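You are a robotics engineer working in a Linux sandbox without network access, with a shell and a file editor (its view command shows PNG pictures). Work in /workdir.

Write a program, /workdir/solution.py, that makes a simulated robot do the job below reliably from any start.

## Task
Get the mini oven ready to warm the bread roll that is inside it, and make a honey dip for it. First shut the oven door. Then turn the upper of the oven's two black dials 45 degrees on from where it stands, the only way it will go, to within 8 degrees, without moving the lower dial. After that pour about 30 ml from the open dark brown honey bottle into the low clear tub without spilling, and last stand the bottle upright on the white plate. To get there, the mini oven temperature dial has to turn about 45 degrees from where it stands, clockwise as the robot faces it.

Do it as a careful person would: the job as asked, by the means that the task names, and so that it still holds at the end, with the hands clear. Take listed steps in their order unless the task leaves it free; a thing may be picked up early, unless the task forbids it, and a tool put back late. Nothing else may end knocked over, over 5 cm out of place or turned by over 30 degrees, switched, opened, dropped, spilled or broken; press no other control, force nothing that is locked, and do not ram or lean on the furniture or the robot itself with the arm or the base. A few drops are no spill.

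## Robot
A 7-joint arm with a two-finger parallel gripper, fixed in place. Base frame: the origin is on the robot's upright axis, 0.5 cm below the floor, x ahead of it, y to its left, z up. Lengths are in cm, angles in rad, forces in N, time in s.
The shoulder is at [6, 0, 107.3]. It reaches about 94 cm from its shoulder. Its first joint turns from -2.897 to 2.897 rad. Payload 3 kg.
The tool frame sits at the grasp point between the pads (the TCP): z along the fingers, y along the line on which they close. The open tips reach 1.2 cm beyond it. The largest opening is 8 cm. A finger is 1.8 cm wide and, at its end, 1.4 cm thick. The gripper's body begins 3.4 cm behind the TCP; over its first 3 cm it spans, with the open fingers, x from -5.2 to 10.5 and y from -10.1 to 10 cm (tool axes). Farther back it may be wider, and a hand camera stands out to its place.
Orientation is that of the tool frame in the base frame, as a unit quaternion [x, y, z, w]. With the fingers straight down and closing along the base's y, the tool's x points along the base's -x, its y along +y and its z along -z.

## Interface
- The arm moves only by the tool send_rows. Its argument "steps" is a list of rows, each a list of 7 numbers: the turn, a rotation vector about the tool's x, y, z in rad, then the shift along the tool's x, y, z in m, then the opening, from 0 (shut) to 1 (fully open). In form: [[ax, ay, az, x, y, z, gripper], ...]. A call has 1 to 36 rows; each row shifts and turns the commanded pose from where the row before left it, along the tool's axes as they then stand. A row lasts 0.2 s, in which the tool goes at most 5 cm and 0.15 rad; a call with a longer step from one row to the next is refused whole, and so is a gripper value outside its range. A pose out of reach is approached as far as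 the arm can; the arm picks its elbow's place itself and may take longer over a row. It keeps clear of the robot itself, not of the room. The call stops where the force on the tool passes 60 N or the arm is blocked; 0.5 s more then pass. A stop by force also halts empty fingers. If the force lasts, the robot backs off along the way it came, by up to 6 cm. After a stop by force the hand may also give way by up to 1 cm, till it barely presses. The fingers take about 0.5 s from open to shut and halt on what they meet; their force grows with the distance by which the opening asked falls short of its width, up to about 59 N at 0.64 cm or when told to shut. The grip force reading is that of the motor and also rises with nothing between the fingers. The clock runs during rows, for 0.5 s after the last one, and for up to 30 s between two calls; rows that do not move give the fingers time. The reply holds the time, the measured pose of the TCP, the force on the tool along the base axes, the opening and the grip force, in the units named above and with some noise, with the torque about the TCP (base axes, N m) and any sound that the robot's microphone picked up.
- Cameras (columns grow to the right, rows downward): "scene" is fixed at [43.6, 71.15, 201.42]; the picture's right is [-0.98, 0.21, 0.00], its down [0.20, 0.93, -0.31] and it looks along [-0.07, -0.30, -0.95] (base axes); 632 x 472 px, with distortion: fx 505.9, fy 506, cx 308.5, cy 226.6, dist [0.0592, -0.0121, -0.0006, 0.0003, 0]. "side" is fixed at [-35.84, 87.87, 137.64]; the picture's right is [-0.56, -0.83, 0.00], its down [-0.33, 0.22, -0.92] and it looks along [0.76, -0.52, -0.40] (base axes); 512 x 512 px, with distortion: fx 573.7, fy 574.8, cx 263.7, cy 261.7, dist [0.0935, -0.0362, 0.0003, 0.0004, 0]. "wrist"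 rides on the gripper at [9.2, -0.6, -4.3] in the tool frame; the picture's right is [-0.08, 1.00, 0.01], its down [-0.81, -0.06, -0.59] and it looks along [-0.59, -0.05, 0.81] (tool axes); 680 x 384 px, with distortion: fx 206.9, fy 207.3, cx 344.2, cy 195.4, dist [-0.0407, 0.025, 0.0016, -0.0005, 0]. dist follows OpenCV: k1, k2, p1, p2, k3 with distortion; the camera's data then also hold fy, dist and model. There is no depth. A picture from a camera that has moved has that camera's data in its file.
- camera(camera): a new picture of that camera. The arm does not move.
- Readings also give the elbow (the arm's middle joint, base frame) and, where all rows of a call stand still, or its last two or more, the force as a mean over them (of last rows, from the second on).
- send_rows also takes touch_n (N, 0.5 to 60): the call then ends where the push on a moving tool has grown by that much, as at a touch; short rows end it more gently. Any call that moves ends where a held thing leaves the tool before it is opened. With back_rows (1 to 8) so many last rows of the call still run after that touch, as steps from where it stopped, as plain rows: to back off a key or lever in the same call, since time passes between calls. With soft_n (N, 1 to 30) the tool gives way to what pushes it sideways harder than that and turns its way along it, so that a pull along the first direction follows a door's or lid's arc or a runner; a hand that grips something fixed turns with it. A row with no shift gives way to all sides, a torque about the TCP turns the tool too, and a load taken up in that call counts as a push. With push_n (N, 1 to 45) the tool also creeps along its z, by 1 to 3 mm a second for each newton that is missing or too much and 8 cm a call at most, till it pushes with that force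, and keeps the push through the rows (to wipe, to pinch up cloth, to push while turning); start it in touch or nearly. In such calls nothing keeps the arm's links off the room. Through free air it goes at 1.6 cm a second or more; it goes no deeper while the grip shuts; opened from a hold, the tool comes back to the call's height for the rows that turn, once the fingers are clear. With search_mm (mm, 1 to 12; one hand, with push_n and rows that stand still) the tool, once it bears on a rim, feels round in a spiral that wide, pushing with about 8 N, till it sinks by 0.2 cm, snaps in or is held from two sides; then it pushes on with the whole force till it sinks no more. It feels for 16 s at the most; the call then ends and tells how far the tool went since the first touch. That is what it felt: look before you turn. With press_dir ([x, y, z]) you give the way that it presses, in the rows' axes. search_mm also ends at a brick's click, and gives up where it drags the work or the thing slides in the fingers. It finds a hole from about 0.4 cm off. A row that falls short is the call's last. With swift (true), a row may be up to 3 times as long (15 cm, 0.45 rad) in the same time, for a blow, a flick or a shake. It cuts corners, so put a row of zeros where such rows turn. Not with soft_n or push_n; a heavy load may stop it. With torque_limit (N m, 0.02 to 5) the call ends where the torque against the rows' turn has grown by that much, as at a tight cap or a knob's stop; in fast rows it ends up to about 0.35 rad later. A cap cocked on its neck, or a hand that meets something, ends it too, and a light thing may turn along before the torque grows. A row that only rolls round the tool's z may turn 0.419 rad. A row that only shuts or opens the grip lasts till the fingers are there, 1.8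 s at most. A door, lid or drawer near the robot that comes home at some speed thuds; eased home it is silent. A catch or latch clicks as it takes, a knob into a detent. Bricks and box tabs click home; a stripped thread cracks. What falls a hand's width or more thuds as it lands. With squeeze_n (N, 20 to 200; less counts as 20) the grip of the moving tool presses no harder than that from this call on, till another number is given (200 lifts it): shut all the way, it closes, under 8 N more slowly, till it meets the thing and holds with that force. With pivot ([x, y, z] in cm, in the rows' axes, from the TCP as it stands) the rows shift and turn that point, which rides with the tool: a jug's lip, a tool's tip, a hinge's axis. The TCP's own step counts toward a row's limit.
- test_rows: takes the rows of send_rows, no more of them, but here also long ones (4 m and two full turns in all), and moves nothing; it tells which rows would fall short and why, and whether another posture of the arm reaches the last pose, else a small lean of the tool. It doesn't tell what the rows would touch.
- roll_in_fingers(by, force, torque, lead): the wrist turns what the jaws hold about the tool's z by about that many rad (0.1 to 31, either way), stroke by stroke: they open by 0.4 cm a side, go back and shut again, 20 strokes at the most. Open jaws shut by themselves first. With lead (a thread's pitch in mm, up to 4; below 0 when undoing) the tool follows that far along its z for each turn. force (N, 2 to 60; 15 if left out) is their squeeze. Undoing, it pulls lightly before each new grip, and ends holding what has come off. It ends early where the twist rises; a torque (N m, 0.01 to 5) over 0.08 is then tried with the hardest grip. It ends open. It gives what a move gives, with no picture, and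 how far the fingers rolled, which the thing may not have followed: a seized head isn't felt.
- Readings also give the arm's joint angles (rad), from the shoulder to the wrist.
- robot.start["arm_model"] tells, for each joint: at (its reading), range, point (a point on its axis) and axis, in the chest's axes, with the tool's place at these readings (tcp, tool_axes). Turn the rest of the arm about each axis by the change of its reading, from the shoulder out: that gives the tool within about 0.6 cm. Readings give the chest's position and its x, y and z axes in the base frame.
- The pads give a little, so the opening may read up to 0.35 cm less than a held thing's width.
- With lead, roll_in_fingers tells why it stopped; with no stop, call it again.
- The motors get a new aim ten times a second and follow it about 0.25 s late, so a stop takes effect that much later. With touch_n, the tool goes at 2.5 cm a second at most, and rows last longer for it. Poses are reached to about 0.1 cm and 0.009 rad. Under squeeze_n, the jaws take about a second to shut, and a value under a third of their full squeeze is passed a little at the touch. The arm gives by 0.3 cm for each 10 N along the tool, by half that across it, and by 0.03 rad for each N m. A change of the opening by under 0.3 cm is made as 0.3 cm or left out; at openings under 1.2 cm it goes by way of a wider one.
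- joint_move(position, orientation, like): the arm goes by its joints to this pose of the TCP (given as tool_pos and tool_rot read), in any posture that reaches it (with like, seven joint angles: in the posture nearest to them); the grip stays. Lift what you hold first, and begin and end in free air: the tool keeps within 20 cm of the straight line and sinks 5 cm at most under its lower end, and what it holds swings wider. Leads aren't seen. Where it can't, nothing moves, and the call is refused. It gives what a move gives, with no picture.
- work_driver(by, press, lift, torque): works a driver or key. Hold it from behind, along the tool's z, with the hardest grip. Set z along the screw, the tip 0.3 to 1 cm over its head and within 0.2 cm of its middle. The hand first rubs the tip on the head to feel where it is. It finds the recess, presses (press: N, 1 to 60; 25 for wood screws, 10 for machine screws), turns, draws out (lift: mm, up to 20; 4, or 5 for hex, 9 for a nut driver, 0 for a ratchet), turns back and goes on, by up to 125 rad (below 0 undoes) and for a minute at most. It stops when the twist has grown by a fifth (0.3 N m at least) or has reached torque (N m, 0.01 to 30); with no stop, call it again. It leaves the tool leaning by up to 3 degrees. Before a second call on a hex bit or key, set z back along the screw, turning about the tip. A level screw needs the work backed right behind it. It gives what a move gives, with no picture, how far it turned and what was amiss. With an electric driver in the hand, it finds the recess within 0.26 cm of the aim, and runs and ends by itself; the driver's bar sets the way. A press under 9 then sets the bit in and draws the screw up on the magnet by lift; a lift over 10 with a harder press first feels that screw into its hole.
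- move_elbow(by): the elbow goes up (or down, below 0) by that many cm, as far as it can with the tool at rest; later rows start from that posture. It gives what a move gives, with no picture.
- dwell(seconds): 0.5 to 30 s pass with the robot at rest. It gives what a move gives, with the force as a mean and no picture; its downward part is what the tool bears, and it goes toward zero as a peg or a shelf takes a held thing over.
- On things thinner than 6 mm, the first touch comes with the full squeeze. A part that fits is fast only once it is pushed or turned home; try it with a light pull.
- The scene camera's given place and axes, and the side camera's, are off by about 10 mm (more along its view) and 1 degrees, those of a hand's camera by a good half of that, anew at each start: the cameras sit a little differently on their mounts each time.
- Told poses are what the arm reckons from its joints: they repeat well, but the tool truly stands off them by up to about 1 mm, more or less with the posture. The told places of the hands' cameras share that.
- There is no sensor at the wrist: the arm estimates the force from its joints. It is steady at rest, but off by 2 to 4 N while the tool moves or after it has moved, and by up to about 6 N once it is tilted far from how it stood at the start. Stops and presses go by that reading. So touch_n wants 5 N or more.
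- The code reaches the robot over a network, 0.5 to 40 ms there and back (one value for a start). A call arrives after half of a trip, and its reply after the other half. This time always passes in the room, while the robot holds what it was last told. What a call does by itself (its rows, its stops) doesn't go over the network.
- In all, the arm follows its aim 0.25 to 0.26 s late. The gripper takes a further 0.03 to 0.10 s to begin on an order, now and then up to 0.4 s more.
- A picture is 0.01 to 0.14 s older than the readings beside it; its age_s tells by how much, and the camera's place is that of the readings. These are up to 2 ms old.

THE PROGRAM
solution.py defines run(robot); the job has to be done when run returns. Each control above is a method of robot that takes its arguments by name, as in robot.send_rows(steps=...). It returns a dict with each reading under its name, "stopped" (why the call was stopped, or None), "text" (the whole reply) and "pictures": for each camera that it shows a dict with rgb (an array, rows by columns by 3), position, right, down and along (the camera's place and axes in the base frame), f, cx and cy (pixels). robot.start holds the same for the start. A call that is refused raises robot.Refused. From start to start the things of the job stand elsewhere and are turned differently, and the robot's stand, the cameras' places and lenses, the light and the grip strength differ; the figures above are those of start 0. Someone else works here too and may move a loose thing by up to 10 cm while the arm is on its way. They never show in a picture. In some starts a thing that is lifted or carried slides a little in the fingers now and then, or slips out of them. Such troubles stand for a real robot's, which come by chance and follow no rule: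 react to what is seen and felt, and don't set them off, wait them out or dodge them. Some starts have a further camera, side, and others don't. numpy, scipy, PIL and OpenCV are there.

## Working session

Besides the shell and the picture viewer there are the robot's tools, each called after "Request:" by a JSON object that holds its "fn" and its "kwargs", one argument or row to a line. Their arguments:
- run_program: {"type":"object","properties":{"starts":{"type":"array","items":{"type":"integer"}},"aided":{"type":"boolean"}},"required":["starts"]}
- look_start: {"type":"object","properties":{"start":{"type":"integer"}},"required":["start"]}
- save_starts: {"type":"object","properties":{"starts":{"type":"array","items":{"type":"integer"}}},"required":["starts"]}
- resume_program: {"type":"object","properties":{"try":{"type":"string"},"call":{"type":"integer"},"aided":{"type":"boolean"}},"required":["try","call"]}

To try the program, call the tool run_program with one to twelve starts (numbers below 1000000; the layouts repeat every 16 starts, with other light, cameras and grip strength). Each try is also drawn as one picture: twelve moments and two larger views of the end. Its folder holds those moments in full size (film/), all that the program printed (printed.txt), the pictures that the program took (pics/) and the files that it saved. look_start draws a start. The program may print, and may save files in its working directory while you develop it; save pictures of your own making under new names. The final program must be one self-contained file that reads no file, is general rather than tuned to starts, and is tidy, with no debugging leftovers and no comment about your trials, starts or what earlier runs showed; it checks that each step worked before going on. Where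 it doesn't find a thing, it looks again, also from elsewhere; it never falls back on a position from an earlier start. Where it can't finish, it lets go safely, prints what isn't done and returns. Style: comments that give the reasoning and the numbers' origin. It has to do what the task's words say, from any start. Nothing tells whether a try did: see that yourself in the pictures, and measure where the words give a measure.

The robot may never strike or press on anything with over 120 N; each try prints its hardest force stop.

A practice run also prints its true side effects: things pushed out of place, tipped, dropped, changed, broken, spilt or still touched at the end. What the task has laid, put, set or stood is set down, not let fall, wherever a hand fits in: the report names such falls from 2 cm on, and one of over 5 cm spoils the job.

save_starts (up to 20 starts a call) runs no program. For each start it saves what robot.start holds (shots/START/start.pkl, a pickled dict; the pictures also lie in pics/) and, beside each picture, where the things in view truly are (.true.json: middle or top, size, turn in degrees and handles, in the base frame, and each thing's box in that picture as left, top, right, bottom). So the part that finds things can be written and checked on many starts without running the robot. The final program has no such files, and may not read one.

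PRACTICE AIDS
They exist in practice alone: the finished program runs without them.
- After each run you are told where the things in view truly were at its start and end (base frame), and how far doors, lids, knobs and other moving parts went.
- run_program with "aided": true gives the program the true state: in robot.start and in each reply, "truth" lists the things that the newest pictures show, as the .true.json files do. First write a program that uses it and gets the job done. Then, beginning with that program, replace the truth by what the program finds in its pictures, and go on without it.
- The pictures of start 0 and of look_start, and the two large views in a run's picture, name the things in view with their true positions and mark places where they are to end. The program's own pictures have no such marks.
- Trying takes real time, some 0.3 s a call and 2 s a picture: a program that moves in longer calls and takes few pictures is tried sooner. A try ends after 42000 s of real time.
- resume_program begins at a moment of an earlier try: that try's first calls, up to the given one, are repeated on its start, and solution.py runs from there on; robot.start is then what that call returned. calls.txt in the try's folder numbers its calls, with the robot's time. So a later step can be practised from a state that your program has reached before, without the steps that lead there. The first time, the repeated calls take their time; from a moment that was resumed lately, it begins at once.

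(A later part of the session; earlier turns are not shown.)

```bash
cd /workdir && cat src/e_task.py
```

```text
# ---------------------------------------------------------------- the job

DIAL_TURN = 45
TRIES = 5


class Job:
    def __init__(self, robot):
        self.robot, self.arm, self.k = robot, Arm(robot), Kitchen()
        self.planner = Planner(self.arm, self.k)
        told = robot.start["pictures"]["wrist"]
        self.camera = inv(self.arm.tool) @ pose(aim(told["along"], told["right"]), told["position"])
        self.held = None        # while the bottle is held: its foot in the tool frame
        self.parked = None      # where the hand stood it, as long as it is known to be there still

    # ------------------------------------------------------------ looking

    def picture(self, camera):
        load = NOTHING if self.held is None else bottle_balls(self.held, self.k.scale)
        return Picture(camera, self.robot.camera(camera=camera)["pictures"][camera], self.arm, load)

    def look(self):
        return [self.picture("wrist"), self.picture("scene")]

    def face(self, target, distance, yaw, dip):
        stage = view_stage(self.k, self.camera, target, distance, yaw, dip)
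        self.planner.enter(self.planner.search([stage], True), "a place to look from")

    def seek(self, finder, what, target, pictures=None):
        """Runs a finder on the pictures, or on new ones; if it fails, looks again from other sides."""
        if finder(self.k, pictures or self.look()):
            return
        for view in ((35, 0, 55), (40, -35, 45), (40, 35, 45), (50, 0, 70)):
            self.face(target, *view)
            if finder(self.k, self.look()):
                return
        raise Trouble(f"{what} isn't to be seen")

    def find_bottle(self):
        self.seek(find_bottle, "the upright honey bottle", self.k.bottle + 8 * UP)
        if self.parked is not None and np.linalg.norm(level(self.k.bottle - self.parked)) < 0.6:
            self.k.bottle = self.parked     # the hand knows it better than the cameras
        else:
            self.parked = None

    def spot_oven(self):
        """If the arm may be what hides the oven, it draws in and turns aside, high over everything."""
        arm, shoulder = self.arm, self.arm.kin.shoulder
        for _ in range(4):
            if spot_oven(self.k, self.picture("scene"), shoulder):
                return
            drawn_in = pose(arm.tool[:3, :3], shoulder + 35 * unit(level(arm.tool[:3, 3] - shoulder)) + 28 * UP)
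            arm.move(drawn_in, turned(drawn_in, -0.4 * UP, shoulder))
        raise Trouble("the oven isn't to be seen")

    def survey(self):
        """Finds all the things. Since their shapes and the fingers' places are known, views from
        several sides also tell how the cameras really sit, which takes the error from 1 cm to 0.2."""
        k = self.k
        self.arm.jaws(8)
        self.spot_oven()
        self.face(k.at([8, -5, 8]), 50, 0, 50)
        pictures, rough = self.look(), k.hinge
        find_fingers(k, pictures[:1])
        self.seek(find_oven, "the oven", k.at([8, -5, 8]), pictures[:1])
        k.scene = np.r_[0, 0, 0, (k.hinge - rough) @ pictures[1].told[:3, :3]]
        for target, view in (([0, -5, 8], (38, -20, 42)), ([45, -3, 0], (42, 20, 52)), ([45, -3, 0], (42, -25, 50))):
            self.face(k.at(target), *view)
            pictures.append(self.picture("wrist"))
        free, outlines = dict(OVEN_FREEDOM, scale=0.03, **CAMERA_FREEDOM), [oven_with_door, finger_outline]
        fit(k, free, outlines, pictures, (8, 6, 4, 3))
        self.seek(find_plate, "the white plate", k.at([60, 0, 0]), pictures)
        self.seek(find_tub, "the tub", k.at([45, -5, 0]), pictures)
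        self.seek(find_toaster, "the toaster, which the hand has to pass,", k.at([45, 5, 5]), pictures)
        self.seek(find_bottle, "the honey bottle", k.at([20, -5, 5]), pictures)
        self.face(k.tub, 30, -10, 55)
        pictures.append(self.picture("wrist"))
        fit(k, dict(free, plate=1, tub=1, bottle=1), outlines + [plate_outline, tub_outline, bottle_outline], pictures)
        k.bottle = k.ground(k.bottle)

    def approach(self, choices, what):
        """Swings to the start of the best of several chains of stages, and gives its first way.
        If there is no straight swing, it goes by a place high in front of the oven."""
        plans = [plan for stages in choices for plan in self.planner.search(stages, True)]
        if not plans:
            self.face(self.k.at([20, -5, 8]), 42, 0, 65)
            plans = [plan for stages in choices for plan in self.planner.search(stages, True)]
        return self.planner.enter(plans, what)

    def onward(self, stage, what):
        """The best way of doing a stage from the arm's present posture."""
        plans = self.planner.search([stage], False)
        if not plans:
            raise Trouble(f"the arm has no clear way to {what}")
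        return plans[0][2]

    # ------------------------------------------------------------ the oven

    def shut_door(self):
        arm, k = self.arm, self.k
        for _ in range(TRIES):
            arm.jaws(0)
            _, out, below, *arc, away, up = self.approach([[door_stage(k)]], "the oven door").poses
            arm.move(out, below)
            if arm.try_move(*arc, step=1.3):
                arm.try_move(shifted(arc[-1], k.oven[:3, 1]), step=0.3, touch_n=15)     # home, into its catch
                arm.move(away, up)
            else:
                arm.move(shifted(arm.tool, -7 * k.oven[:3, 1]))
            arm.jaws(8)
            self.face(k.at([8, 0, 12]), 32, 0, 42)
            self.seek(find_door, "the oven door", k.at([0, -5, 10]))
            if k.door < 2:
                k.door = 0.0
                return
        raise Trouble("the door doesn't stay shut")

    def read_dial(self):
        for view in ((20, 0, 30), (17, -15, 25), (22, 15, 35)):
            self.face(self.k.at(DIAL), *view)
            angle = dial_angle(self.k, self.picture("wrist"), DIAL)
            if angle is not None:
                return angle
        raise Trouble("the dial's mark isn't to be seen")

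    def turn_dial(self):
        """The bottle stands in the hand's way, and has to come out of its corner for pouring anyway,
        so it is first moved in front of the shut door."""
        arm, k = self.arm, self.k
        self.park()
        before, left = self.read_dial(), DIAL_TURN
        for _ in range(TRIES):
            arm.jaws(DIAL_OPENING)
            _, near, grip, end, *leave = self.approach([[dial_stage(k, left)]], "the dial").poses
            arm.move(near)
            arm.move(grip, step=0.5)
            arm.jaws(0, squeeze=30)
            if not (abs(arm.width - 2 * DIAL_RADIUS * k.scale) < 0.5 and arm.try_move(end, turn=0.05)):
                leave = [backed(arm.tool, 3), shifted(backed(arm.tool, 6), 6 * UP)]
            arm.jaws(DIAL_OPENING)
            arm.move(*leave)
            arm.jaws(8)
            # The reading is good to about 3 degrees, so 5 more keeps within the 8 allowed.
            left = (before + DIAL_TURN - self.read_dial() + 180) % 360 - 180
            if abs(left) < 5:
                return
        raise Trouble("the dial doesn't follow the hand")

    # ------------------------------------------------------------ the bottle

    def carry(self, *poses, **options):
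        """A move with the bottle in the hand."""
        width = self.arm.width
        arrived = self.arm.try_move(*poses, **options)
        if "left the tool" in (self.arm.reply["stopped"] or "") or self.arm.width < width - 1:
            self.let_go()
            raise Slipped("the bottle keeps slipping out of the fingers")
        if not arrived:
            raise Trouble(f"the arm was stopped with the bottle ({self.arm.reply['stopped']})")

    def let_go(self):
        """Opens the hand and takes it away from the bottle, back before up."""
        arm = self.arm
        if self.held is not None:
            self.k.bottle, self.held = self.k.ground((arm.tool @ self.held)[:3, 3]), None
        arm.jaws(8)
        arm.move(backed(arm.tool, 6), shifted(backed(arm.tool, 8), 8 * UP), step=1.5)

    def pick(self, grips, height, later):
        """Takes the bottle in one of the grips, such that the stage given by later can follow.
        False if the bottle was elsewhere than thought or the jaws didn't get it."""
        arm, k = self.arm, self.k
        planned = k.bottle
        way = self.approach([[pick_stage(k, grip, height), later(grip.held(k))] for grip in grips], "the bottle")
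        (high, near, _, *lift), (grip, yaw) = way.poses, way.detail
        self.find_bottle()
        if np.linalg.norm(k.bottle - planned) > 0.6:
            return False
        arm.jaws(grip.opening)
        arm.move(near)
        at = grip.tool(k, k.bottle, yaw)
        if bottle_is_there(k, self.look()):
            # If the pads catch the collar the jaws stay too wide: then they try a little higher.
            for higher in (0, 0.35, 0.7):
                arm.move(shifted(at, higher * UP), step=0.5)
                arm.jaws(0, squeeze=20)
                if abs(arm.width - grip.width * k.scale) < 0.3:
                    arm.jaws(0)
                    self.held, self.parked = inv(arm.tool) @ at @ grip.held(k), None
                    self.carry(*(shifted(T, higher * UP) for T in lift), step=1.5)
                    return True
                arm.jaws(grip.opening)
        arm.move(near, high, step=1.5)
        arm.jaws(8)
        self.parked = None
        self.find_bottle()
        return False

    def set_down(self, way):
        """The bottle may have slid down in the fingers, so the last stretch goes by touch."""
        arm, k = self.arm, self.k
        *over, at, back, up = way.poses
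        self.carry(*over, step=2)
        if arm.try_move(shifted(at, -1.5 * UP), step=0.15, touch_n=8):
            raise Trouble("the bottle found nothing to stand on")
        k.bottle, self.held = k.ground((arm.tool @ self.held)[:3, 3]), None
        arm.jaws(min(arm.width + 2, 8))
        arm.move(shifted(back, arm.tool[:3, 3] - at[:3, 3]), up, step=2)
        arm.jaws(8)

    def park(self):
        """Stands the bottle in front of the door. The jaws centre it as they do so, which gives
        its place closely enough for the tight grip on its waist."""
        k = self.k
        for _ in range(2 * TRIES):
            self.find_bottle()
            if self.parked is not None:
                return
            spot = k.at(PARKING)
            height = spot[2] + HOVER if k.local(k.bottle)[0] < k.step else carry_height(k)
            with suppress(Slipped):
                if self.pick(NECK_GRIPS, height, lambda held: place_stage(k, held, spot, height)):
                    self.set_down(self.onward(place_stage(k, self.held, spot, height), "set the bottle down"))
                    self.parked = k.bottle
        raise Trouble("the bottle can't be got hold of")

    def put_back(self):
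        k = self.k
        self.set_down(self.onward(place_stage(k, self.held, k.at(PARKING), carry_height(k)), "set the bottle down"))

    def check_counter(self):
        """The tub and the plate may have been moved since they were last seen."""
        k = self.k
        self.face(k.tub, 32, -25, 50)
        pictures = self.look()
        self.seek(find_plate, "the white plate", k.plate, pictures)
        self.seek(find_tub, "the tub", k.tub, pictures)

    def pour_honey(self):
        k = self.k
        for _ in range(TRIES):
            self.check_counter()
            self.face(k.bottle + 10 * UP, 30, 0, 50)
            self.park()
            with suppress(Slipped):
                if self.pick([WAIST_GRIP], carry_height(k), lambda held: pour_stage(k, held)):
                    self.pour()
                    self.put_back()
            if self.poured:
                return
        raise Trouble("the bottle can't be brought over the tub")

    poured = False

    def stand_on_plate(self):
        """A level hand can't get down onto the plate, so the bottle goes there by its neck."""
        k = self.k

        def onto_plate(held):
            return place_stage(k, held, k.ground(k.plate), carry_height(k))

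        self.find_bottle()
        for _ in range(2 * TRIES):
            self.check_counter()
            with suppress(Slipped):
                if self.pick(NECK_GRIPS, carry_height(k), onto_plate):
                    self.carry(self.onward(onto_plate(self.held), "the plate").poses[0], step=2)
                    if find_plate(k, self.look()):
                        self.set_down(self.onward(onto_plate(self.held), "the plate"))
                    else:
                        self.put_back()
            self.face(k.bottle + 6 * UP, 35, -15, 50)
            self.seek(find_plate, "the white plate", k.plate)
            self.find_bottle()
            if np.linalg.norm(level(k.bottle - k.plate)) < 2.5:
                return
        raise Trouble("the bottle doesn't come to stand on the plate")

    def give_up(self):
        """Leaves the bottle standing and the hand open."""
        with suppress(Trouble, self.robot.Refused):
            if self.held is not None:
                self.put_back()
            self.arm.jaws(8)


def run(robot):
    job = Job(robot)
    steps = [("find the things", job.survey), ("shut the oven door", job.shut_door),
             ("turn the upper dial", job.turn_dial), ("pour the honey", job.pour_honey),
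             ("stand the bottle on the plate", job.stand_on_plate)]
    for done, (_, step) in enumerate(steps):
        try:
            step()
        except (Trouble, robot.Refused) as trouble:
            job.give_up()
            print(f"Stopped: {trouble}. Not done: {', '.join(name for name, _ in steps[done:])}.")
            return
```

```bash
cd /workdir && cat src/d_ways.py && cat dev/hook.py dev/cal_pour.py
```

```text
# ---------------------------------------------------------------- ways of doing each stage

def view_stage(k, camera, target, distance, yaw, dip):
    """The hand camera looks at the target from about that distance and direction."""
    ways = []
    squint = np.degrees(np.arccos(camera[2, 2]))
    for swing, steeper, farther in itertools.product((0, -15, 15, -30, 30, -50, 50), (0, 12, 25), (0, 8)):
        R = k.axes(yaw + swing, dip + steeper - squint)
        place = target - R @ (camera[:3, 3] + (distance + farther) * camera[:3, 2])
        ways.append(Way([pose(R, place)], 0.015 * abs(swing) + 0.02 * steeper + 0.04 * farther))
    return ways, [Leg()]


def door_stage(k):
    """The shut fingers go under the handle like a fork and carry it along its arc. They dip
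    more and more, so that they end up pushing it, and the hand stays off the glass."""
    def under_bar(angle, yaw, pitch, along):
        R = k.axes(0, pitch) @ rot([np.radians(yaw), 0, 0])
        return pose(R, k.at(door_turn(angle) @ BAR + (along, 0, 0)) - R @ [0.9 + BAR_RADIUS, 0, -0.8])

    ways = []
    angles = np.linspace(k.door, 0, 15)
    inward = k.oven[:3, 1]
    for (yaw, along), pitch in itertools.product(((-8, -7), (0, 0), (0, 7), (12, 8), (22, 8)), (5, 15, 25)):
        arc = [under_bar(a, yaw, np.interp(a, (20, 88), (45, pitch)), along) for a in angles]
        below = shifted(arc[0], -2 * arc[0][:3, 0])
        out = shifted(below, -7 * inward)
        away = shifted(arc[-1], -6 * inward)
        ways.append(Way([shifted(out, 14 * UP), out, below, *arc, away, shifted(away, 8 * UP)],
                        0.02 * abs(yaw) + 0.01 * abs(pitch - 10) + 0.01 * abs(along), (yaw, along, pitch)))
    tips = finger_balls(0)
    return ways, [Leg(tips)] * 3 + [Leg(NOTHING, door=a) for a in angles] + [Leg(NOTHING, door=0)] * 2


def dial_stage(k, sweep):
    """The pads take the dial's round drum, so the hand may come from any side and slant,
    as long as it closes across the dial's axis. It then turns about that axis."""
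    axis, centre = k.oven[:3, 1], k.at(DIAL)
    ways = []
    for roll, slant in itertools.product(range(-180, 180, 15), range(-40, 41, 10)):
        # The nearest corner of the finger tips stays 0.3 cm off the drum's foot.
        stand_off = 1.2 * np.cos(np.radians(slant)) + 0.9 * abs(np.sin(np.radians(slant))) + 0.3
        grip = turned(pose(k.axes(0, slant), centre - stand_off * axis), axis * np.radians(roll), centre)
        end = turned(grip, axis * np.radians(sweep), centre)
        if grip[2, 2] < 0.01:
            ways.append(Way([shifted(backed(grip, 6), 6 * UP), backed(grip, 3), grip,
                             end, backed(end, 3), shifted(backed(end, 6), 6 * UP)], 0.005 * abs(slant), (roll, slant)))
    tips = finger_balls(DIAL_OPENING)
    return ways, [Leg(tips), Leg(tips, ("dial",))] + [Leg(NOTHING, ("dial",))] * 3 + [Leg(tips, ("dial",))]


DIAL_OPENING = 5.0


@dataclass
class Grip:
    """A hold on the upright bottle, with the fingers closing level."""
    pitch: float
    low: float              # height on the bottle of the fingers' lowest corner
    opening: float = 7.0
    short: float = 0.0      # the TCP stops this far before the bottle's axis
    flipped: bool = False   # camera underneath
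    width: float = 3.17     # what the shut jaws read

    def tool(self, k, foot, yaw):
        """The tool's pose when the bottle stands at foot."""
        corner = 1.2 * np.sin(np.radians(self.pitch)) + 0.9 * np.cos(np.radians(self.pitch))
        place = foot + (self.low * k.scale + corner) * UP - self.short * k.axes(yaw, 0)[:, 2]
        return pose(k.axes(yaw, self.pitch) @ rot([0, 0, np.pi * self.flipped]), place)

    def held(self, k):
        """The bottle's foot in the tool frame, with y ahead of the hand and z toward the mouth."""
        return inv(self.tool(k, k.bottle, 0)) @ pose(k.oven[:3, :3], k.bottle)


# The neck, just over its paper collar, is easy to take even in a corner, but honey would run
# over the fingers there. For pouring, the bottle is held by its waist, which leaves the open
# jaws 0.4 cm a side, with the palm as near to it.
NECK_GRIPS = (Grip(10, 15.3), Grip(30, 15.3), Grip(55, 15.3), Grip(20, 15.3, 4.6, 0.5), Grip(70, 15.2, 5.0, flipped=True))
WAIST_GRIP = Grip(3, 6.3, 8.0, 0.55, width=6.9)


def carry_height(k):
    """Of the bottle's foot: just over the tub."""
    return max(k.tub[2] + TUB_HEIGHT * k.scale, k.at(OVEN_LOW)[2]) + 2.5


def in_lane(k, x, height):
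    """The bottle travels over the counter's front, where it clears the handle, dials and lever."""
    return level(k.at([x, LANE, 0])) + height * UP


def standing(k, held, foot, yaw):
    """The tool's pose with the held bottle upright and its foot there."""
    return pose(k.oven[:3, :3] @ rot(UP * np.radians(yaw)), foot) @ inv(held)


def pick_stage(k, grip, height):
    """Takes the bottle, and brings its foot out into the lane at the given height."""
    x = min(k.local(k.bottle)[0], k.step - BODY_RADIUS - 2)
    held, ways = grip.held(k), []
    for yaw in range(-60, 91, 6):
        at = standing(k, held, k.bottle, yaw)
        out = standing(k, held, in_lane(k, x, k.bottle[2] + HOVER), yaw)
        free = shifted(at, UP + 0.15 * level(out[:3, 3] - at[:3, 3]))
        ways.append(Way([shifted(backed(at, 10), 10 * UP), backed(at, 5), at, free, out,
                         standing(k, held, in_lane(k, x, height), yaw)], grip.short + 0.01 * abs(yaw), (grip, yaw)))
    tips, bottle = finger_balls(grip.opening), bottle_balls(held, k.scale)
    return ways, [Leg(tips)] * 2 + [Leg(tips, ("bottle",))] * 2 + [Leg(bottle, ("bottle",))] * 2


def tilted(k, held, yaw, side, height, tilt):
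    """The tool's pose with the bottle tilted and its lip over the tub. The bottle tips sideways,
    onto a finger, so that its weight can't draw it out of the jaws. The stream leaves the lip
    at a slant, so the lip stays a little before the tub's middle."""
    upright, toward = k.oven[:3, :3] @ rot(UP * np.radians(yaw)), np.array([side, 0.0, 0.0])
    R = upright @ rot(np.cross(UP, toward) * np.radians(tilt))
    carried = carry_height(k) - k.tub[2] + BOTTLE_HEIGHT * k.scale
    lip = (k.tub - np.interp(tilt, (0, 50), (8, 0.5)) * upright @ toward
           + UP * np.interp(tilt, (20, 50, 75), (carried, 20, height)))
    return pose(R, lip - R @ (NECK_RADIUS * toward + BOTTLE_HEIGHT * UP) * k.scale) @ inv(held)


PARKING = np.array([0, -10, OVEN_LOW[2]])
LANE = -11.5
HOVER = 2.2
POUR_TILTS = (0, 20, 35, 50, 75, 90, 105, 75, 50, 35, 20, 0)


def tub_floor(k):
    """Points spread evenly over the tub's floor."""
    grid = np.mgrid[-1:1:19j, -1:1:19j, 0:1].reshape(3, -1).T
    return k.tub + (grid[np.linalg.norm(grid, axis=1) < 1] * TUB_FLOOR + 0.5 * UP) * k.scale


def pour_stage(k, held):
    lane = standing(k, held, in_lane(k, OVEN_HIGH[0], carry_height(k)), -20)
    ways = [Way([lane] + [tilted(k, held, *way, tilt) for tilt in POUR_TILTS] + [lane], 0.15 * (way[2] - 12), way)
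            for way in itertools.product(range(-90, 46, 15), (-1, 1), (12, 14, 16, 18))]
    bottle = bottle_balls(held, k.scale)
    return ways, [Leg(bottle, ("bottle",), watched=tub_floor(k) if tilt == 90 else None)
                  for tilt in (0, *POUR_TILTS, 0)]


def place_stage(k, held, foot, height):
    """Carries the bottle along the lane and over a spot, lowers it onto it, and takes the hand away.
    It leaves the lane a little before the plate, so that it doesn't hide the plate from there."""
    stop, ways = min(k.local(foot)[0], k.local(k.plate)[0] - 12), []
    for yaw in range(-90, 91, 15):
        at = standing(k, held, foot, yaw)
        ways.append(Way([standing(k, held, in_lane(k, stop, height), yaw),
                         shifted(at, (height - foot[2]) * UP), shifted(at, HOVER * UP), at,
                         backed(at, 5), shifted(backed(at, 8), 12 * UP)], 0, yaw))
    bottle = bottle_balls(held, k.scale)
    return ways, ([Leg(bottle, ("bottle",))] * 2 + [Leg(bottle, ("bottle", "plate"))]
                  + [Leg(finger_balls(8), ("bottle",))] * 3)


import pickle
np.set_printoptions(precision=2, suppress=True, linewidth=200)
Base=Job;base_run=run;OUT=open('dev.txt','w')
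def note(*a): print(*a,file=OUT,flush=True)
def foot(t): return np.array([*t["centre"][:2], t["foot_top_z"][0]])
class Job(Base):
    def __init__(s,robot):
        global J;J=s
        Base.__init__(s,robot);s.log=[];s.tr={};s.tag='';s.truth(robot.start)
        sw=s.arm.swing
        def swing(g,q):
            t=s.arm.reply['time'];q0=s.arm.joints;sw(g,q);note('  swing dev %.2f len %.2f t %.1f'%(np.abs(s.arm.joints-q).max(),np.abs(q0-q).max(),s.arm.reply['time']-t))
        s.arm.swing=swing
        jw=s.arm.jaws
        def jaws(w,squeeze=200):
            jw(w,squeeze)
            if w==0: note('  jaws',s.arm.width,'/s %.2f'%(s.arm.width/s.k.scale),s.arm.reply['grip_force'],s.arm.reply['force'])
        s.arm.jaws=jaws
    def truth(s,r):
        for t in r.get('truth') or []:
            o=s.tr.get(t['name'])
            if t['name']=='side plate' and o and np.linalg.norm(np.subtract(t['centre'],o['centre']))>13: continue
            s.tr[t['name']]=t
    def picture(s,c):
        import sys
        load = NOTHING if s.held is None else bottle_balls(s.held, s.k.scale)
        r=s.robot.camera(camera=c);s.truth(r);f=sys._getframe(1);tag=[]
        while f.f_code.co_name!='run': tag.append(f.f_code.co_name);f=f.f_back
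        s.log.append(dict(tag=s.tag or '.'.join(t for t in tag[::-1] if t not in('look','seek')),cam=c,tool=s.arm.tool,width=s.arm.width,joints=s.arm.joints,truth=dict(s.tr),time=s.arm.reply['time'],held=s.held,force=s.arm.reply.get('mean force'),k=dict(vars(s.k))))
        return Picture(c,r["pictures"][c],s.arm,load)
    def approach(s,c,what):
        w=Base.approach(s,c,what);note('approach',what,w.detail,s.arm.reply['time']);return w
    def onward(s,c,what):
        w=Base.onward(s,c,what);note('onward',what,w.detail);return w
    def let_go(s):
        print('SLIP',s.arm.reply['time'],s.arm.reply['stopped'],s.arm.width,s.k.local((s.arm.tool@s.held)[:3,3]));Base.let_go(s)
def wrap(name,field,true):
    f=globals()[name]
    def g(k,ps):
        r=f(k,ps);_,sc,tr=DEBUG[-1];DEBUG.clear();t=J.tr.get(true);v=getattr(k,field)
        other=max([a for a,b in zip(sc,tr) if not r or np.linalg.norm(getattr(b,field)-v)>1],default=0)
        e=(10*(v-foot(t))@k.oven[:3,:3]).round() if t and r else np.round(v,1) if field=='door' else ''
        note(name,len(J.log),r,'%.2f/%.2f'%(max(sc,default=0),other),k.local(v).round(1) if r and field!='door' else '',e)
        if not r: print('MISS',name,len(J.log))
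        return r
    globals()[name]=g
for a in (('find_bottle','bottle','honey bottle'),('find_tub','tub','portion tub'),('find_plate','plate','side plate'),('find_door','door',''),('find_toaster','toaster',''),('find_oven','hinge','')): wrap(*a)
_da=dial_angle
def dial_angle(k,p,c):
    r=_da(k,p,c);t=J.tr.get('mini oven door');e=''
    if t: u=unit(t['axis']);e=(10*(k.at(DIAL)-t['pivot']-np.column_stack([u,np.cross(UP,u),UP])@[18.1,-.35,17.05]*J.tr['side plate']['size'][0]/20)@k.oven[:3,:3]).round()
    note('dial',r,DEBUG[-1],e);return r
def run(robot):
    try: base_run(robot)
    finally: pickle.dump(J.log,open('log.pkl','wb'))
def pour(s):
    arm,k=s.arm,s.k
    w=s.onward(pour_stage(k,s.held),'pour');T=lambda a:tilted(k,s.held,*w.detail,a)
    s.tag='ref';p=s.picture('scene');seen=replace(k);find_tub(seen,[p])
    col=lambda p:np.log(sample(p.rgb,p.project(k,tub_floor(seen))[0])+2)@(0,1,-1)
    ref=np.median(col(p))
    def amount(tag):
        s.tag=tag;p=s.picture('scene');s.log[-1]['k']=dict(vars(seen));v=in_sight(*p.arm_balls,p.eye(k),tub_floor(k))[0];return np.mean((col(p)-ref>.2)[v])
    s.carry(*w.poses[:5],step=2);amount('tilt50');s.carry(T(65),T(75),step=2);s.carry(T(81),turn=.03);a=81;V=0;full=0
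    while a<105 and full<2:
        a+=.5 if not full else 1;s.carry(T(a));f=[];A=[];i=0
        while i<(12 if V>.03 else 3):
            f.append(arm.rest(.5)[2]);i+=1
            if (V>.03 and (i<8 or i==12)) or i==3 or f[-1]-f[0]>.05: V=amount(f'rest {a} {i}');A.append(V)
        (print if V>.03 else note)(a,*(100*(np.array(f)-f[0])).round().astype(int),'|',*(100*np.array(A)).round().astype(int),f[0])
        full+=V>.95
    s.carry(T(75),T(65),turn=.13);arm.rest(3);amount('settled');s.tag=''
    s.carry(*w.poses[-5:],step=1.5);s.poured=True
Job.pour=pour
def stand(s):
    s.find_bottle()
    for v in ((20,-20,75),(20,-45,12)):
        with suppress(Trouble): s.face(s.k.tub,*v);s.tag='end';s.picture('wrist');s.tag=''
    Base.stand_on_plate(s)
Job.stand_on_plate=stand
```

```bash
cd /workdir && cat src/b_plan.py
```

```text
# ---------------------------------------------------------------- shapes

# The things' shapes, measured in pictures. All of them are multiplied by one scale,
# which is found anew from the oven's size. The oven's frame has its origin on the
# door's hinge, x to the right along the hinge, y into the oven and z up.
OVEN_LOW, OVEN_HIGH = (-21.0, -0.2, -2.2), (21.9, 30.5, 23.5)
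DOOR_LOW, DOOR_HIGH = (-21.6, -0.6, 0), (13.9, 0.8, 23.4)
COUNTER_FRONT = -17.5
BAR, BAR_RADIUS, BAR_HALF = np.array([-4.2, -4.35, 21.55]), 0.6, 12.2   # handle of the shut door
DIAL, LOWER_DIAL = np.array([18.2, -0.35, 17.1]), np.array([18.2, -0.35, 7.2])
DIAL_RADIUS, DIAL_DRUM, DIAL_FIN = 1.5, 1.1, 2.55   # drum and fin stand out this far
BOTTLE_HEIGHT, BODY_RADIUS, NECK_RADIUS = 17.7, 3.8, 1.55
TUB_HEIGHT, TUB_RADIUS, TUB_FLOOR = 6.0, 5.0, 3.6
PLATE_HEIGHT, PLATE_RADIUS, PLATE_FLOOR = 2.0, 9.9, 0.55
TOASTER = np.array([8.1, 13.4, 19.1])   # half width, half length, height

# The hand as balls (x, y, z, radius in the tool frame): its body and the body's corners,
# the box under it, the camera on its stalk, and the wrist with its side grip.
HAND = np.array(
    [[0, y, -5.6, 2.2] for y in np.linspace(-8, 8, 9)]
    + [[0, y, -8.3, 2.6] for y in np.linspace(-7.8, 7.8, 5)]
    + [[x, y, -4.4, 1.0] for x in (-1, 1) for y in (-9, -3, 0, 3, 9)]
    + [[-3.9, y, z, 1.6] for y in (-1, 1) for z in (-6.2, -8.4)]
    + [[9.2, 0, -5.5, 2.0], [6.5, 0, -7.0, 1.0], [4.5, 0, -8.2, 1.0]])
WRIST = np.array([[0, 0, -12.5, 4.5], [-4.6, -4.6, -12.3, 2.8], [0, 0, -17, 4.6], [0, 0, -22, 5.0]])
NOTHING = np.empty((0, 4))


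def finger_balls(width):
    return np.array([[0, side * (width / 2 + y), z, r]
                     for side in (-1, 1) for y, z, r in ((0.5, 0.2, 1.1), (1.3, -2.0, 1.4))])


def bottle_balls(held, scale):
    """The bottle as balls; held is the pose of its foot in the tool frame."""
    balls = np.array([[0, 0, z, r] for z, r in ((3.9, 3.9), (7, 3.8), (10.5, 4.0), (14.2, 3.3), (16.8, 1.8))]
                     + [[2.6 * np.cos(a), 2.6 * np.sin(a), 1.1, 1.4] for a in np.arange(6) * np.pi / 3]) * scale
    return np.column_stack([apply(held, balls[:, :3]), balls[:, 3]])


def link_balls(points, axes):
    """Centres and radii of balls over the upper arm, elbow, forearm and wrist joint."""
    shoulder, elbow, wrist = points[:, 1], points[:, 3], points[:, 4]
    upper, hinge, fore, side = (axes[:, j] for j in (2, 3, 4, 5))
    centres = [shoulder + 19 * upper, shoulder + 26 * upper, elbow + 5.5 * hinge, elbow - 5.5 * hinge,
               wrist - 32 * fore, wrist - 24 * fore, wrist - 16 * fore + 5 * side,
               wrist - 9 * fore + 9 * side, wrist + 7.5 * side, wrist]
    return np.stack(centres, 1), np.array([6, 6, 5.8, 5.8, 6, 6, 4, 3.5, 5.3, 5.3])


def arm_balls(kin, q, load):
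    """For each posture, the centres of all the balls; their radii; the joints' axes."""
    R, p, points, axes = kin.forward(q)
    links, link_radii = link_balls(points, axes)
    riding = np.vstack([WRIST, HAND, load])
    centres = np.concatenate([links, p[:, None] + riding[:, :3] @ R.transpose(0, 2, 1)], 1)
    return centres, np.r_[link_radii, riding[:, 3]], axes


def in_sight(centres, radii, eye, points):
    """For each posture, which of the points its balls leave in view. Balls right at the eye
    are the camera itself, and those right at a point are the thing that is looked at."""
    along = (centres - eye) @ unit(points - eye).T
    aside = ((centres - eye) ** 2).sum(-1)[..., None] - along ** 2
    between = (along > 4) & (along < np.linalg.norm(points - eye, axis=1) - 2.5)
    return ~(between & (aside < radii[:, None] ** 2)).any(1)


def box_gap(p, low, high):
    out = np.maximum(np.asarray(low) - p, p - high)
    return np.linalg.norm(np.maximum(out, 0), axis=-1) + np.minimum(out.max(-1), 0)


def can_gap(p, foot, radius, height):
    flat = np.stack([np.hypot(p[..., 0] - foot[0], p[..., 1] - foot[1]), p[..., 2] - foot[2]], -1)
    return box_gap(flat, (-radius, 0), (radius, height))


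def door_turn(degrees):
    """Takes points of the shut door to where they are at that opening."""
    return rot([np.radians(degrees), 0, 0])


@dataclass
class Kitchen:
    """What is known of the workplace. Loose things are given by the middle of their foot."""
    hinge: np.ndarray = None
    yaw: float = 0.0
    scale: float = 1.0
    door: float = 0.0               # degrees open
    bottle: np.ndarray = None
    tub: np.ndarray = None
    plate: np.ndarray = None
    toaster: np.ndarray = None
    toaster_size: np.ndarray = (1, 1, 1)
    wrist: np.ndarray = (0,) * 6    # how each camera sits off its told pose: turn and shift
    scene: np.ndarray = (0,) * 6

    @property
    def oven(self):
        return pose(rot(UP * self.yaw), self.hinge)

    def at(self, points):
        """From the oven's frame at scale 1 to the base frame."""
        return apply(self.oven, np.asarray(points, float) * self.scale)

    def local(self, points):
        return apply(inv(self.oven), points) / self.scale

    def axes(self, yaw, pitch):
        return self.oven[:3, :3] @ facing(yaw, pitch)

    @property
    def step(self):
        """Where the toaster's counter begins, which may be the higher one: half way to its lever."""
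        return (OVEN_HIGH[0] + self.local(self.toaster)[0]) / 2

    def hides(self, eye, points):
        """Which of the points lie behind the oven, the toaster or the bottle, seen from the eye."""
        p = self.local(points + np.geomspace(1, 25, 12)[:, None, None] * unit(eye - points))
        gap = box_gap(p, np.add(OVEN_LOW, (0, 1, 0)), OVEN_HIGH)
        if self.toaster is not None:
            gap = np.minimum(gap, box_gap((p - self.local(self.toaster)) / self.toaster_size, (-7.5, -12, 0), (7.5, 12, 18)))
        if self.bottle is not None:
            gap = np.minimum(gap, can_gap(p, self.local(self.bottle), BODY_RADIUS, 12))
        return (gap < -0.4).any(0)

    def gap(self, points, ignore=(), door=None):
        """Distance from each point to the nearest thing."""
        p = self.local(points)
        on_door = p @ door_turn(self.door if door is None else door)
        dial = np.array([DIAL_RADIUS, DIAL_FIN, DIAL_RADIUS])
        bar = np.array([BAR_HALF, BAR_RADIUS, BAR_RADIUS])
        parts = [("oven", box_gap, p, OVEN_LOW, OVEN_HIGH),
                 ("oven", box_gap, p, LOWER_DIAL - dial, LOWER_DIAL + dial),
                 ("dial", box_gap, p, DIAL - dial, DIAL + dial),
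                 ("door", box_gap, on_door, DOOR_LOW, DOOR_HIGH),
                 ("door", box_gap, on_door, BAR - bar, BAR + bar),
                 ("counter", box_gap, p, (-28, COUNTER_FRONT, -99), (300, 99, -12))]
        if self.toaster is None:
            # Till the things on the counter are found, all the room over it counts as taken.
            parts += [("others", box_gap, p, (-28, COUNTER_FRONT, -99), (300, 99, OVEN_HIGH[2]))]
        else:
            toaster, tub, plate = self.local([self.toaster, self.tub, self.plate])
            x, y, z = TOASTER * self.toaster_size
            top, on_toaster = tub[2], p - toaster
            parts += [("counter", box_gap, p, (-28, COUNTER_FRONT, -99), (self.step + 1, 99, OVEN_LOW[2])),
                      ("counter", box_gap, p, (self.step, COUNTER_FRONT, -99), (300, 99, top)),
                      # Two boxes for its round corners, and one for its lever and knob.
                      ("toaster", box_gap, on_toaster, (-x, 3 - y, 0), (x, y, z)),
                      ("toaster", box_gap, on_toaster, (1.2 - x, -y, 0), (x - 1.2, y, z)),
                      ("toaster", box_gap, on_toaster, (-2.5, -y - 3.4, 0), (4, 0, 0.82 * z)),
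                      # Other people's things stand along the back and beyond the plate: keep out of there.
                      ("others", box_gap, p, (toaster[0], max(plate[1] + PLATE_RADIUS, 10), top), (300, 99, top + 30)),
                      ("others", box_gap, p, (plate[0] + PLATE_RADIUS, COUNTER_FRONT, top), (300, 99, top + 5)),
                      ("others", box_gap, p, (plate[0] + 25, COUNTER_FRONT, top), (300, 99, top + 30)),
                      ("plate", can_gap, p, plate, PLATE_RADIUS, PLATE_HEIGHT),
                      ("tub", can_gap, p, tub, TUB_RADIUS, TUB_HEIGHT)]
        if self.bottle is not None:
            parts += [("bottle", can_gap, p, self.local(self.bottle), *size)
                      for size in ((BODY_RADIUS, 12.8), (3.3, 15.4), (NECK_RADIUS, BOTTLE_HEIGHT))]
        return self.scale * np.min([shape(*args) for name, shape, *args in parts if name not in ignore], 0)

    def ground(self, points):
        """The spots of the counters or the plate that lie under the points."""
        p = self.local(points)
        plate = self.local(self.plate)
        p[..., 2] = np.select([np.linalg.norm(level(p - plate), axis=-1) < PLATE_RADIUS, p[..., 0] > self.step],
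                              [plate[2] + PLATE_FLOOR, plate[2]], OVEN_LOW[2])
        return self.at(p)


# ---------------------------------------------------------------- planning

@dataclass
class Way:
    """One way of doing a stage: the poses that the tool passes through."""
    poses: list
    cost: float = 0.0
    detail: object = None


@dataclass
class Leg:
    """What holds on the stretch up to a pose: the balls that ride on the hand,
    the things that may be touched, the door's opening if it has changed by then,
    and the points that the scene camera should see at the end of it."""
    load: np.ndarray = field(default_factory=lambda: finger_balls(8))
    ignore: tuple = ()
    door: float = None
    watched: np.ndarray = None


class Planner:
    """Picks, among ways of doing a step, one that the joints allow and that leaves most room."""
    LEAST = np.array([0.5, 1.0, 0.04])     # to the kitchen (cm), to the robot itself (cm), to a joint's end (rad)
    AMPLE = np.array([3.0, 4.0, 0.35])
    WEIGHT = np.array([3.0, 1.0, 1.0])

    def __init__(self, arm, kitchen):
        self.arm, self.kin, self.kitchen = arm, arm.kin, kitchen
        self.eye = np.array(arm.robot.start["pictures"]["scene"]["position"])

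    def room(self, q, leg):
        """For each posture, the three kinds of room in the order of LEAST."""
        balls, radii, axes = arm_balls(self.kin, q, leg.load)
        kitchen = self.kitchen.gap(balls, leg.ignore, leg.door) - radii
        # The robot's own stand: its top plate, its mast and the head on the mast.
        stand = np.min([box_gap(balls, (-18, -12, 0), (18, 22, 74)), can_gap(balls, (-14, 18, 74), 3, 90),
                        can_gap(balls, (-14, 18, 151), 10, 30)], 0) - radii
        outer, hand, fore = slice(6, None), slice(10 + len(WRIST), None), slice(5, 9)
        column = np.min([can_gap(balls[:, outer], self.kin.shoulder - 34 * UP, 7.5, 34)]
                        + [np.linalg.norm(balls[:, outer] - self.kin.shoulder - side * axes[:, 1:2], axis=-1) - 6.5
                           for side in (-7, 7)], 0) - radii[outer]
        forearm = (np.linalg.norm(balls[:, fore, None] - balls[:, None, hand], axis=-1)
                   - radii[fore, None] - radii[hand])
        own = np.min([stand.min(1), column.min(1), forearm.min((1, 2))], 0)
        return np.column_stack([kitchen.min(1), own, self.kin.margin(q)])

    def follow(self, q, poses, legs):
        """Runs each posture through its poses. Gives the last postures and a cost (inf if it fails)."""
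        q, cost = q.copy(), np.zeros(len(q))
        for k, leg in enumerate(legs):
            R, p = self.kin.forward(q)[:2]
            spin, shift = rotvec(R.transpose(0, 2, 1) @ poses[:, k, :3, :3]), poses[:, k, :3, 3] - p
            count = np.ceil(np.maximum(np.linalg.norm(shift, axis=1) / 3, np.linalg.norm(spin, axis=1) / 0.16) + 1e-6)
            least = np.tile(self.AMPLE, (len(q), 1))
            for i in itertools.count(1):
                now = np.flatnonzero(np.isfinite(cost) & (count >= i))
                if not len(now):
                    break
                part = i / count[now, None]
                R_goal = R[now] @ Rotation.from_rotvec(spin[now] * part).as_matrix()
                new, miss = self.kin.solve(q[now], R_goal, p[now] + shift[now] * part, 2)
                least[now] = np.minimum(least[now], self.room(new, leg))
                failed = (miss > 0.015) | (least[now] < self.LEAST).any(1)
                cost[now] += np.where(failed, np.inf, 0.03 * np.linalg.norm(new - q[now], axis=1))
                q[now] = new
            cost += (1 - least / self.AMPLE) ** 3 @ self.WEIGHT
            if leg.watched is not None:
                seen = in_sight(*arm_balls(self.kin, q, leg.load)[:2], self.eye, leg.watched)
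                cost += 40 * (1 - seen.mean(1)) ** 2
        return q, cost

    def entries(self, first, leg, tries):
        """Postures at the first poses to which the joints can swing straight and in free air."""
        here = self.arm.joints
        way = np.repeat(np.arange(len(first)), tries)
        goal = first[way]
        # Guesses with the elbow up and the first joint roughly toward the goal.
        q = np.random.default_rng(0).uniform([-1, -0.8, -1, 1.5, -2.5, 0, -3.4], [1, 0.8, 1, 2.7, 2.5, 2, 1.8],
                                             (len(way), 7))
        q[:, 0] += np.arctan2(goal[:, 1, 3] - self.kin.shoulder[1], goal[:, 0, 3] - self.kin.shoulder[0])
        q[::tries] = here
        q, miss = self.kin.solve(q, goal[:, :3, :3], goal[:, :3, 3], 25)
        # A swing is quick and may stray from its line, so it is kept well off everything:
        # 2.5 cm at its end, and 5 cm half way. It also keeps inside joint_move's own limits
        # (20 cm aside, 5 cm down), so that the robot has no cause to take another way.
        end = np.array([2.5, 2.0, 0])
        start = np.minimum(self.room(here, leg)[0] - 0.3, end)
        good = (miss < 0.003) & (self.room(q, leg) >= np.maximum(end, self.LEAST)).all(1)
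        way, q, origin = way[good], q[good], self.arm.tool[:3, 3]
        for part in np.linspace(0, 1, 30)[1:-1]:
            if len(q):
                between = here + part * (q - here)
                line, gone = first[way, :3, 3] - origin + 1e-6, self.kin.forward(between)[1] - origin
                need = start + part * (end - start) + (2.5 * np.sin(np.pi * part) ** 2, 0, 0)
                good = ((self.room(between, leg) >= need).all(1) & (gone[:, 2] > np.minimum(line[:, 2], 0) - 4)
                        & (np.linalg.norm(np.cross(gone, unit(line)), axis=1) < 18))
                way, q = way[good], q[good]
        return way, q, 0.1 * np.linalg.norm(q - here, axis=1)

    def search(self, stages, swing):
        """Beam search through stages, each (ways, legs). With swing, the arm may take any posture
        at the first pose. Gives (cost, first posture, first stage's way) for the best few."""
        ways, legs = stages[0]
        if swing:
            first = np.array([w.poses[0] for w in ways])
            choice, q, cost = self.entries(first, legs[0], int(np.clip(500 // len(ways), 4, 40)))
        else:
            choice, q, cost = np.arange(len(ways)), np.tile(self.arm.joints, (len(ways), 1)), np.zeros(len(ways))
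        origins, origin = [(posture, ways[k]) for posture, k in zip(q, choice)], np.arange(len(q))
        for n, (ways, legs) in enumerate(stages):
            if not len(q):
                break
            if n:
                choice = np.tile(np.arange(len(ways)), len(q))
                q, cost, origin = (np.repeat(a, len(ways), 0) for a in (q, cost, origin))
            q, more = self.follow(q, np.array([w.poses for w in ways])[choice], legs)
            cost = cost + more + np.array([w.cost for w in ways])[choice]
            best = np.argsort(cost)[:min(20, np.isfinite(cost).sum())]
            q, cost, origin = q[best], cost[best], origin[best]
        return [(c, *origins[k]) for c, k in zip(cost, origin)]

    def enter(self, plans, what):
        """Swings the arm to the first pose of the best plan that the robot accepts, and gives its way."""
        for _, posture, way in sorted(plans, key=lambda plan: plan[0]):
            try:
                self.arm.swing(way.poses[0], posture)
                return way
            except self.arm.robot.Refused:
                continue
        raise Trouble(f"the arm has no clear way to {what}")
```

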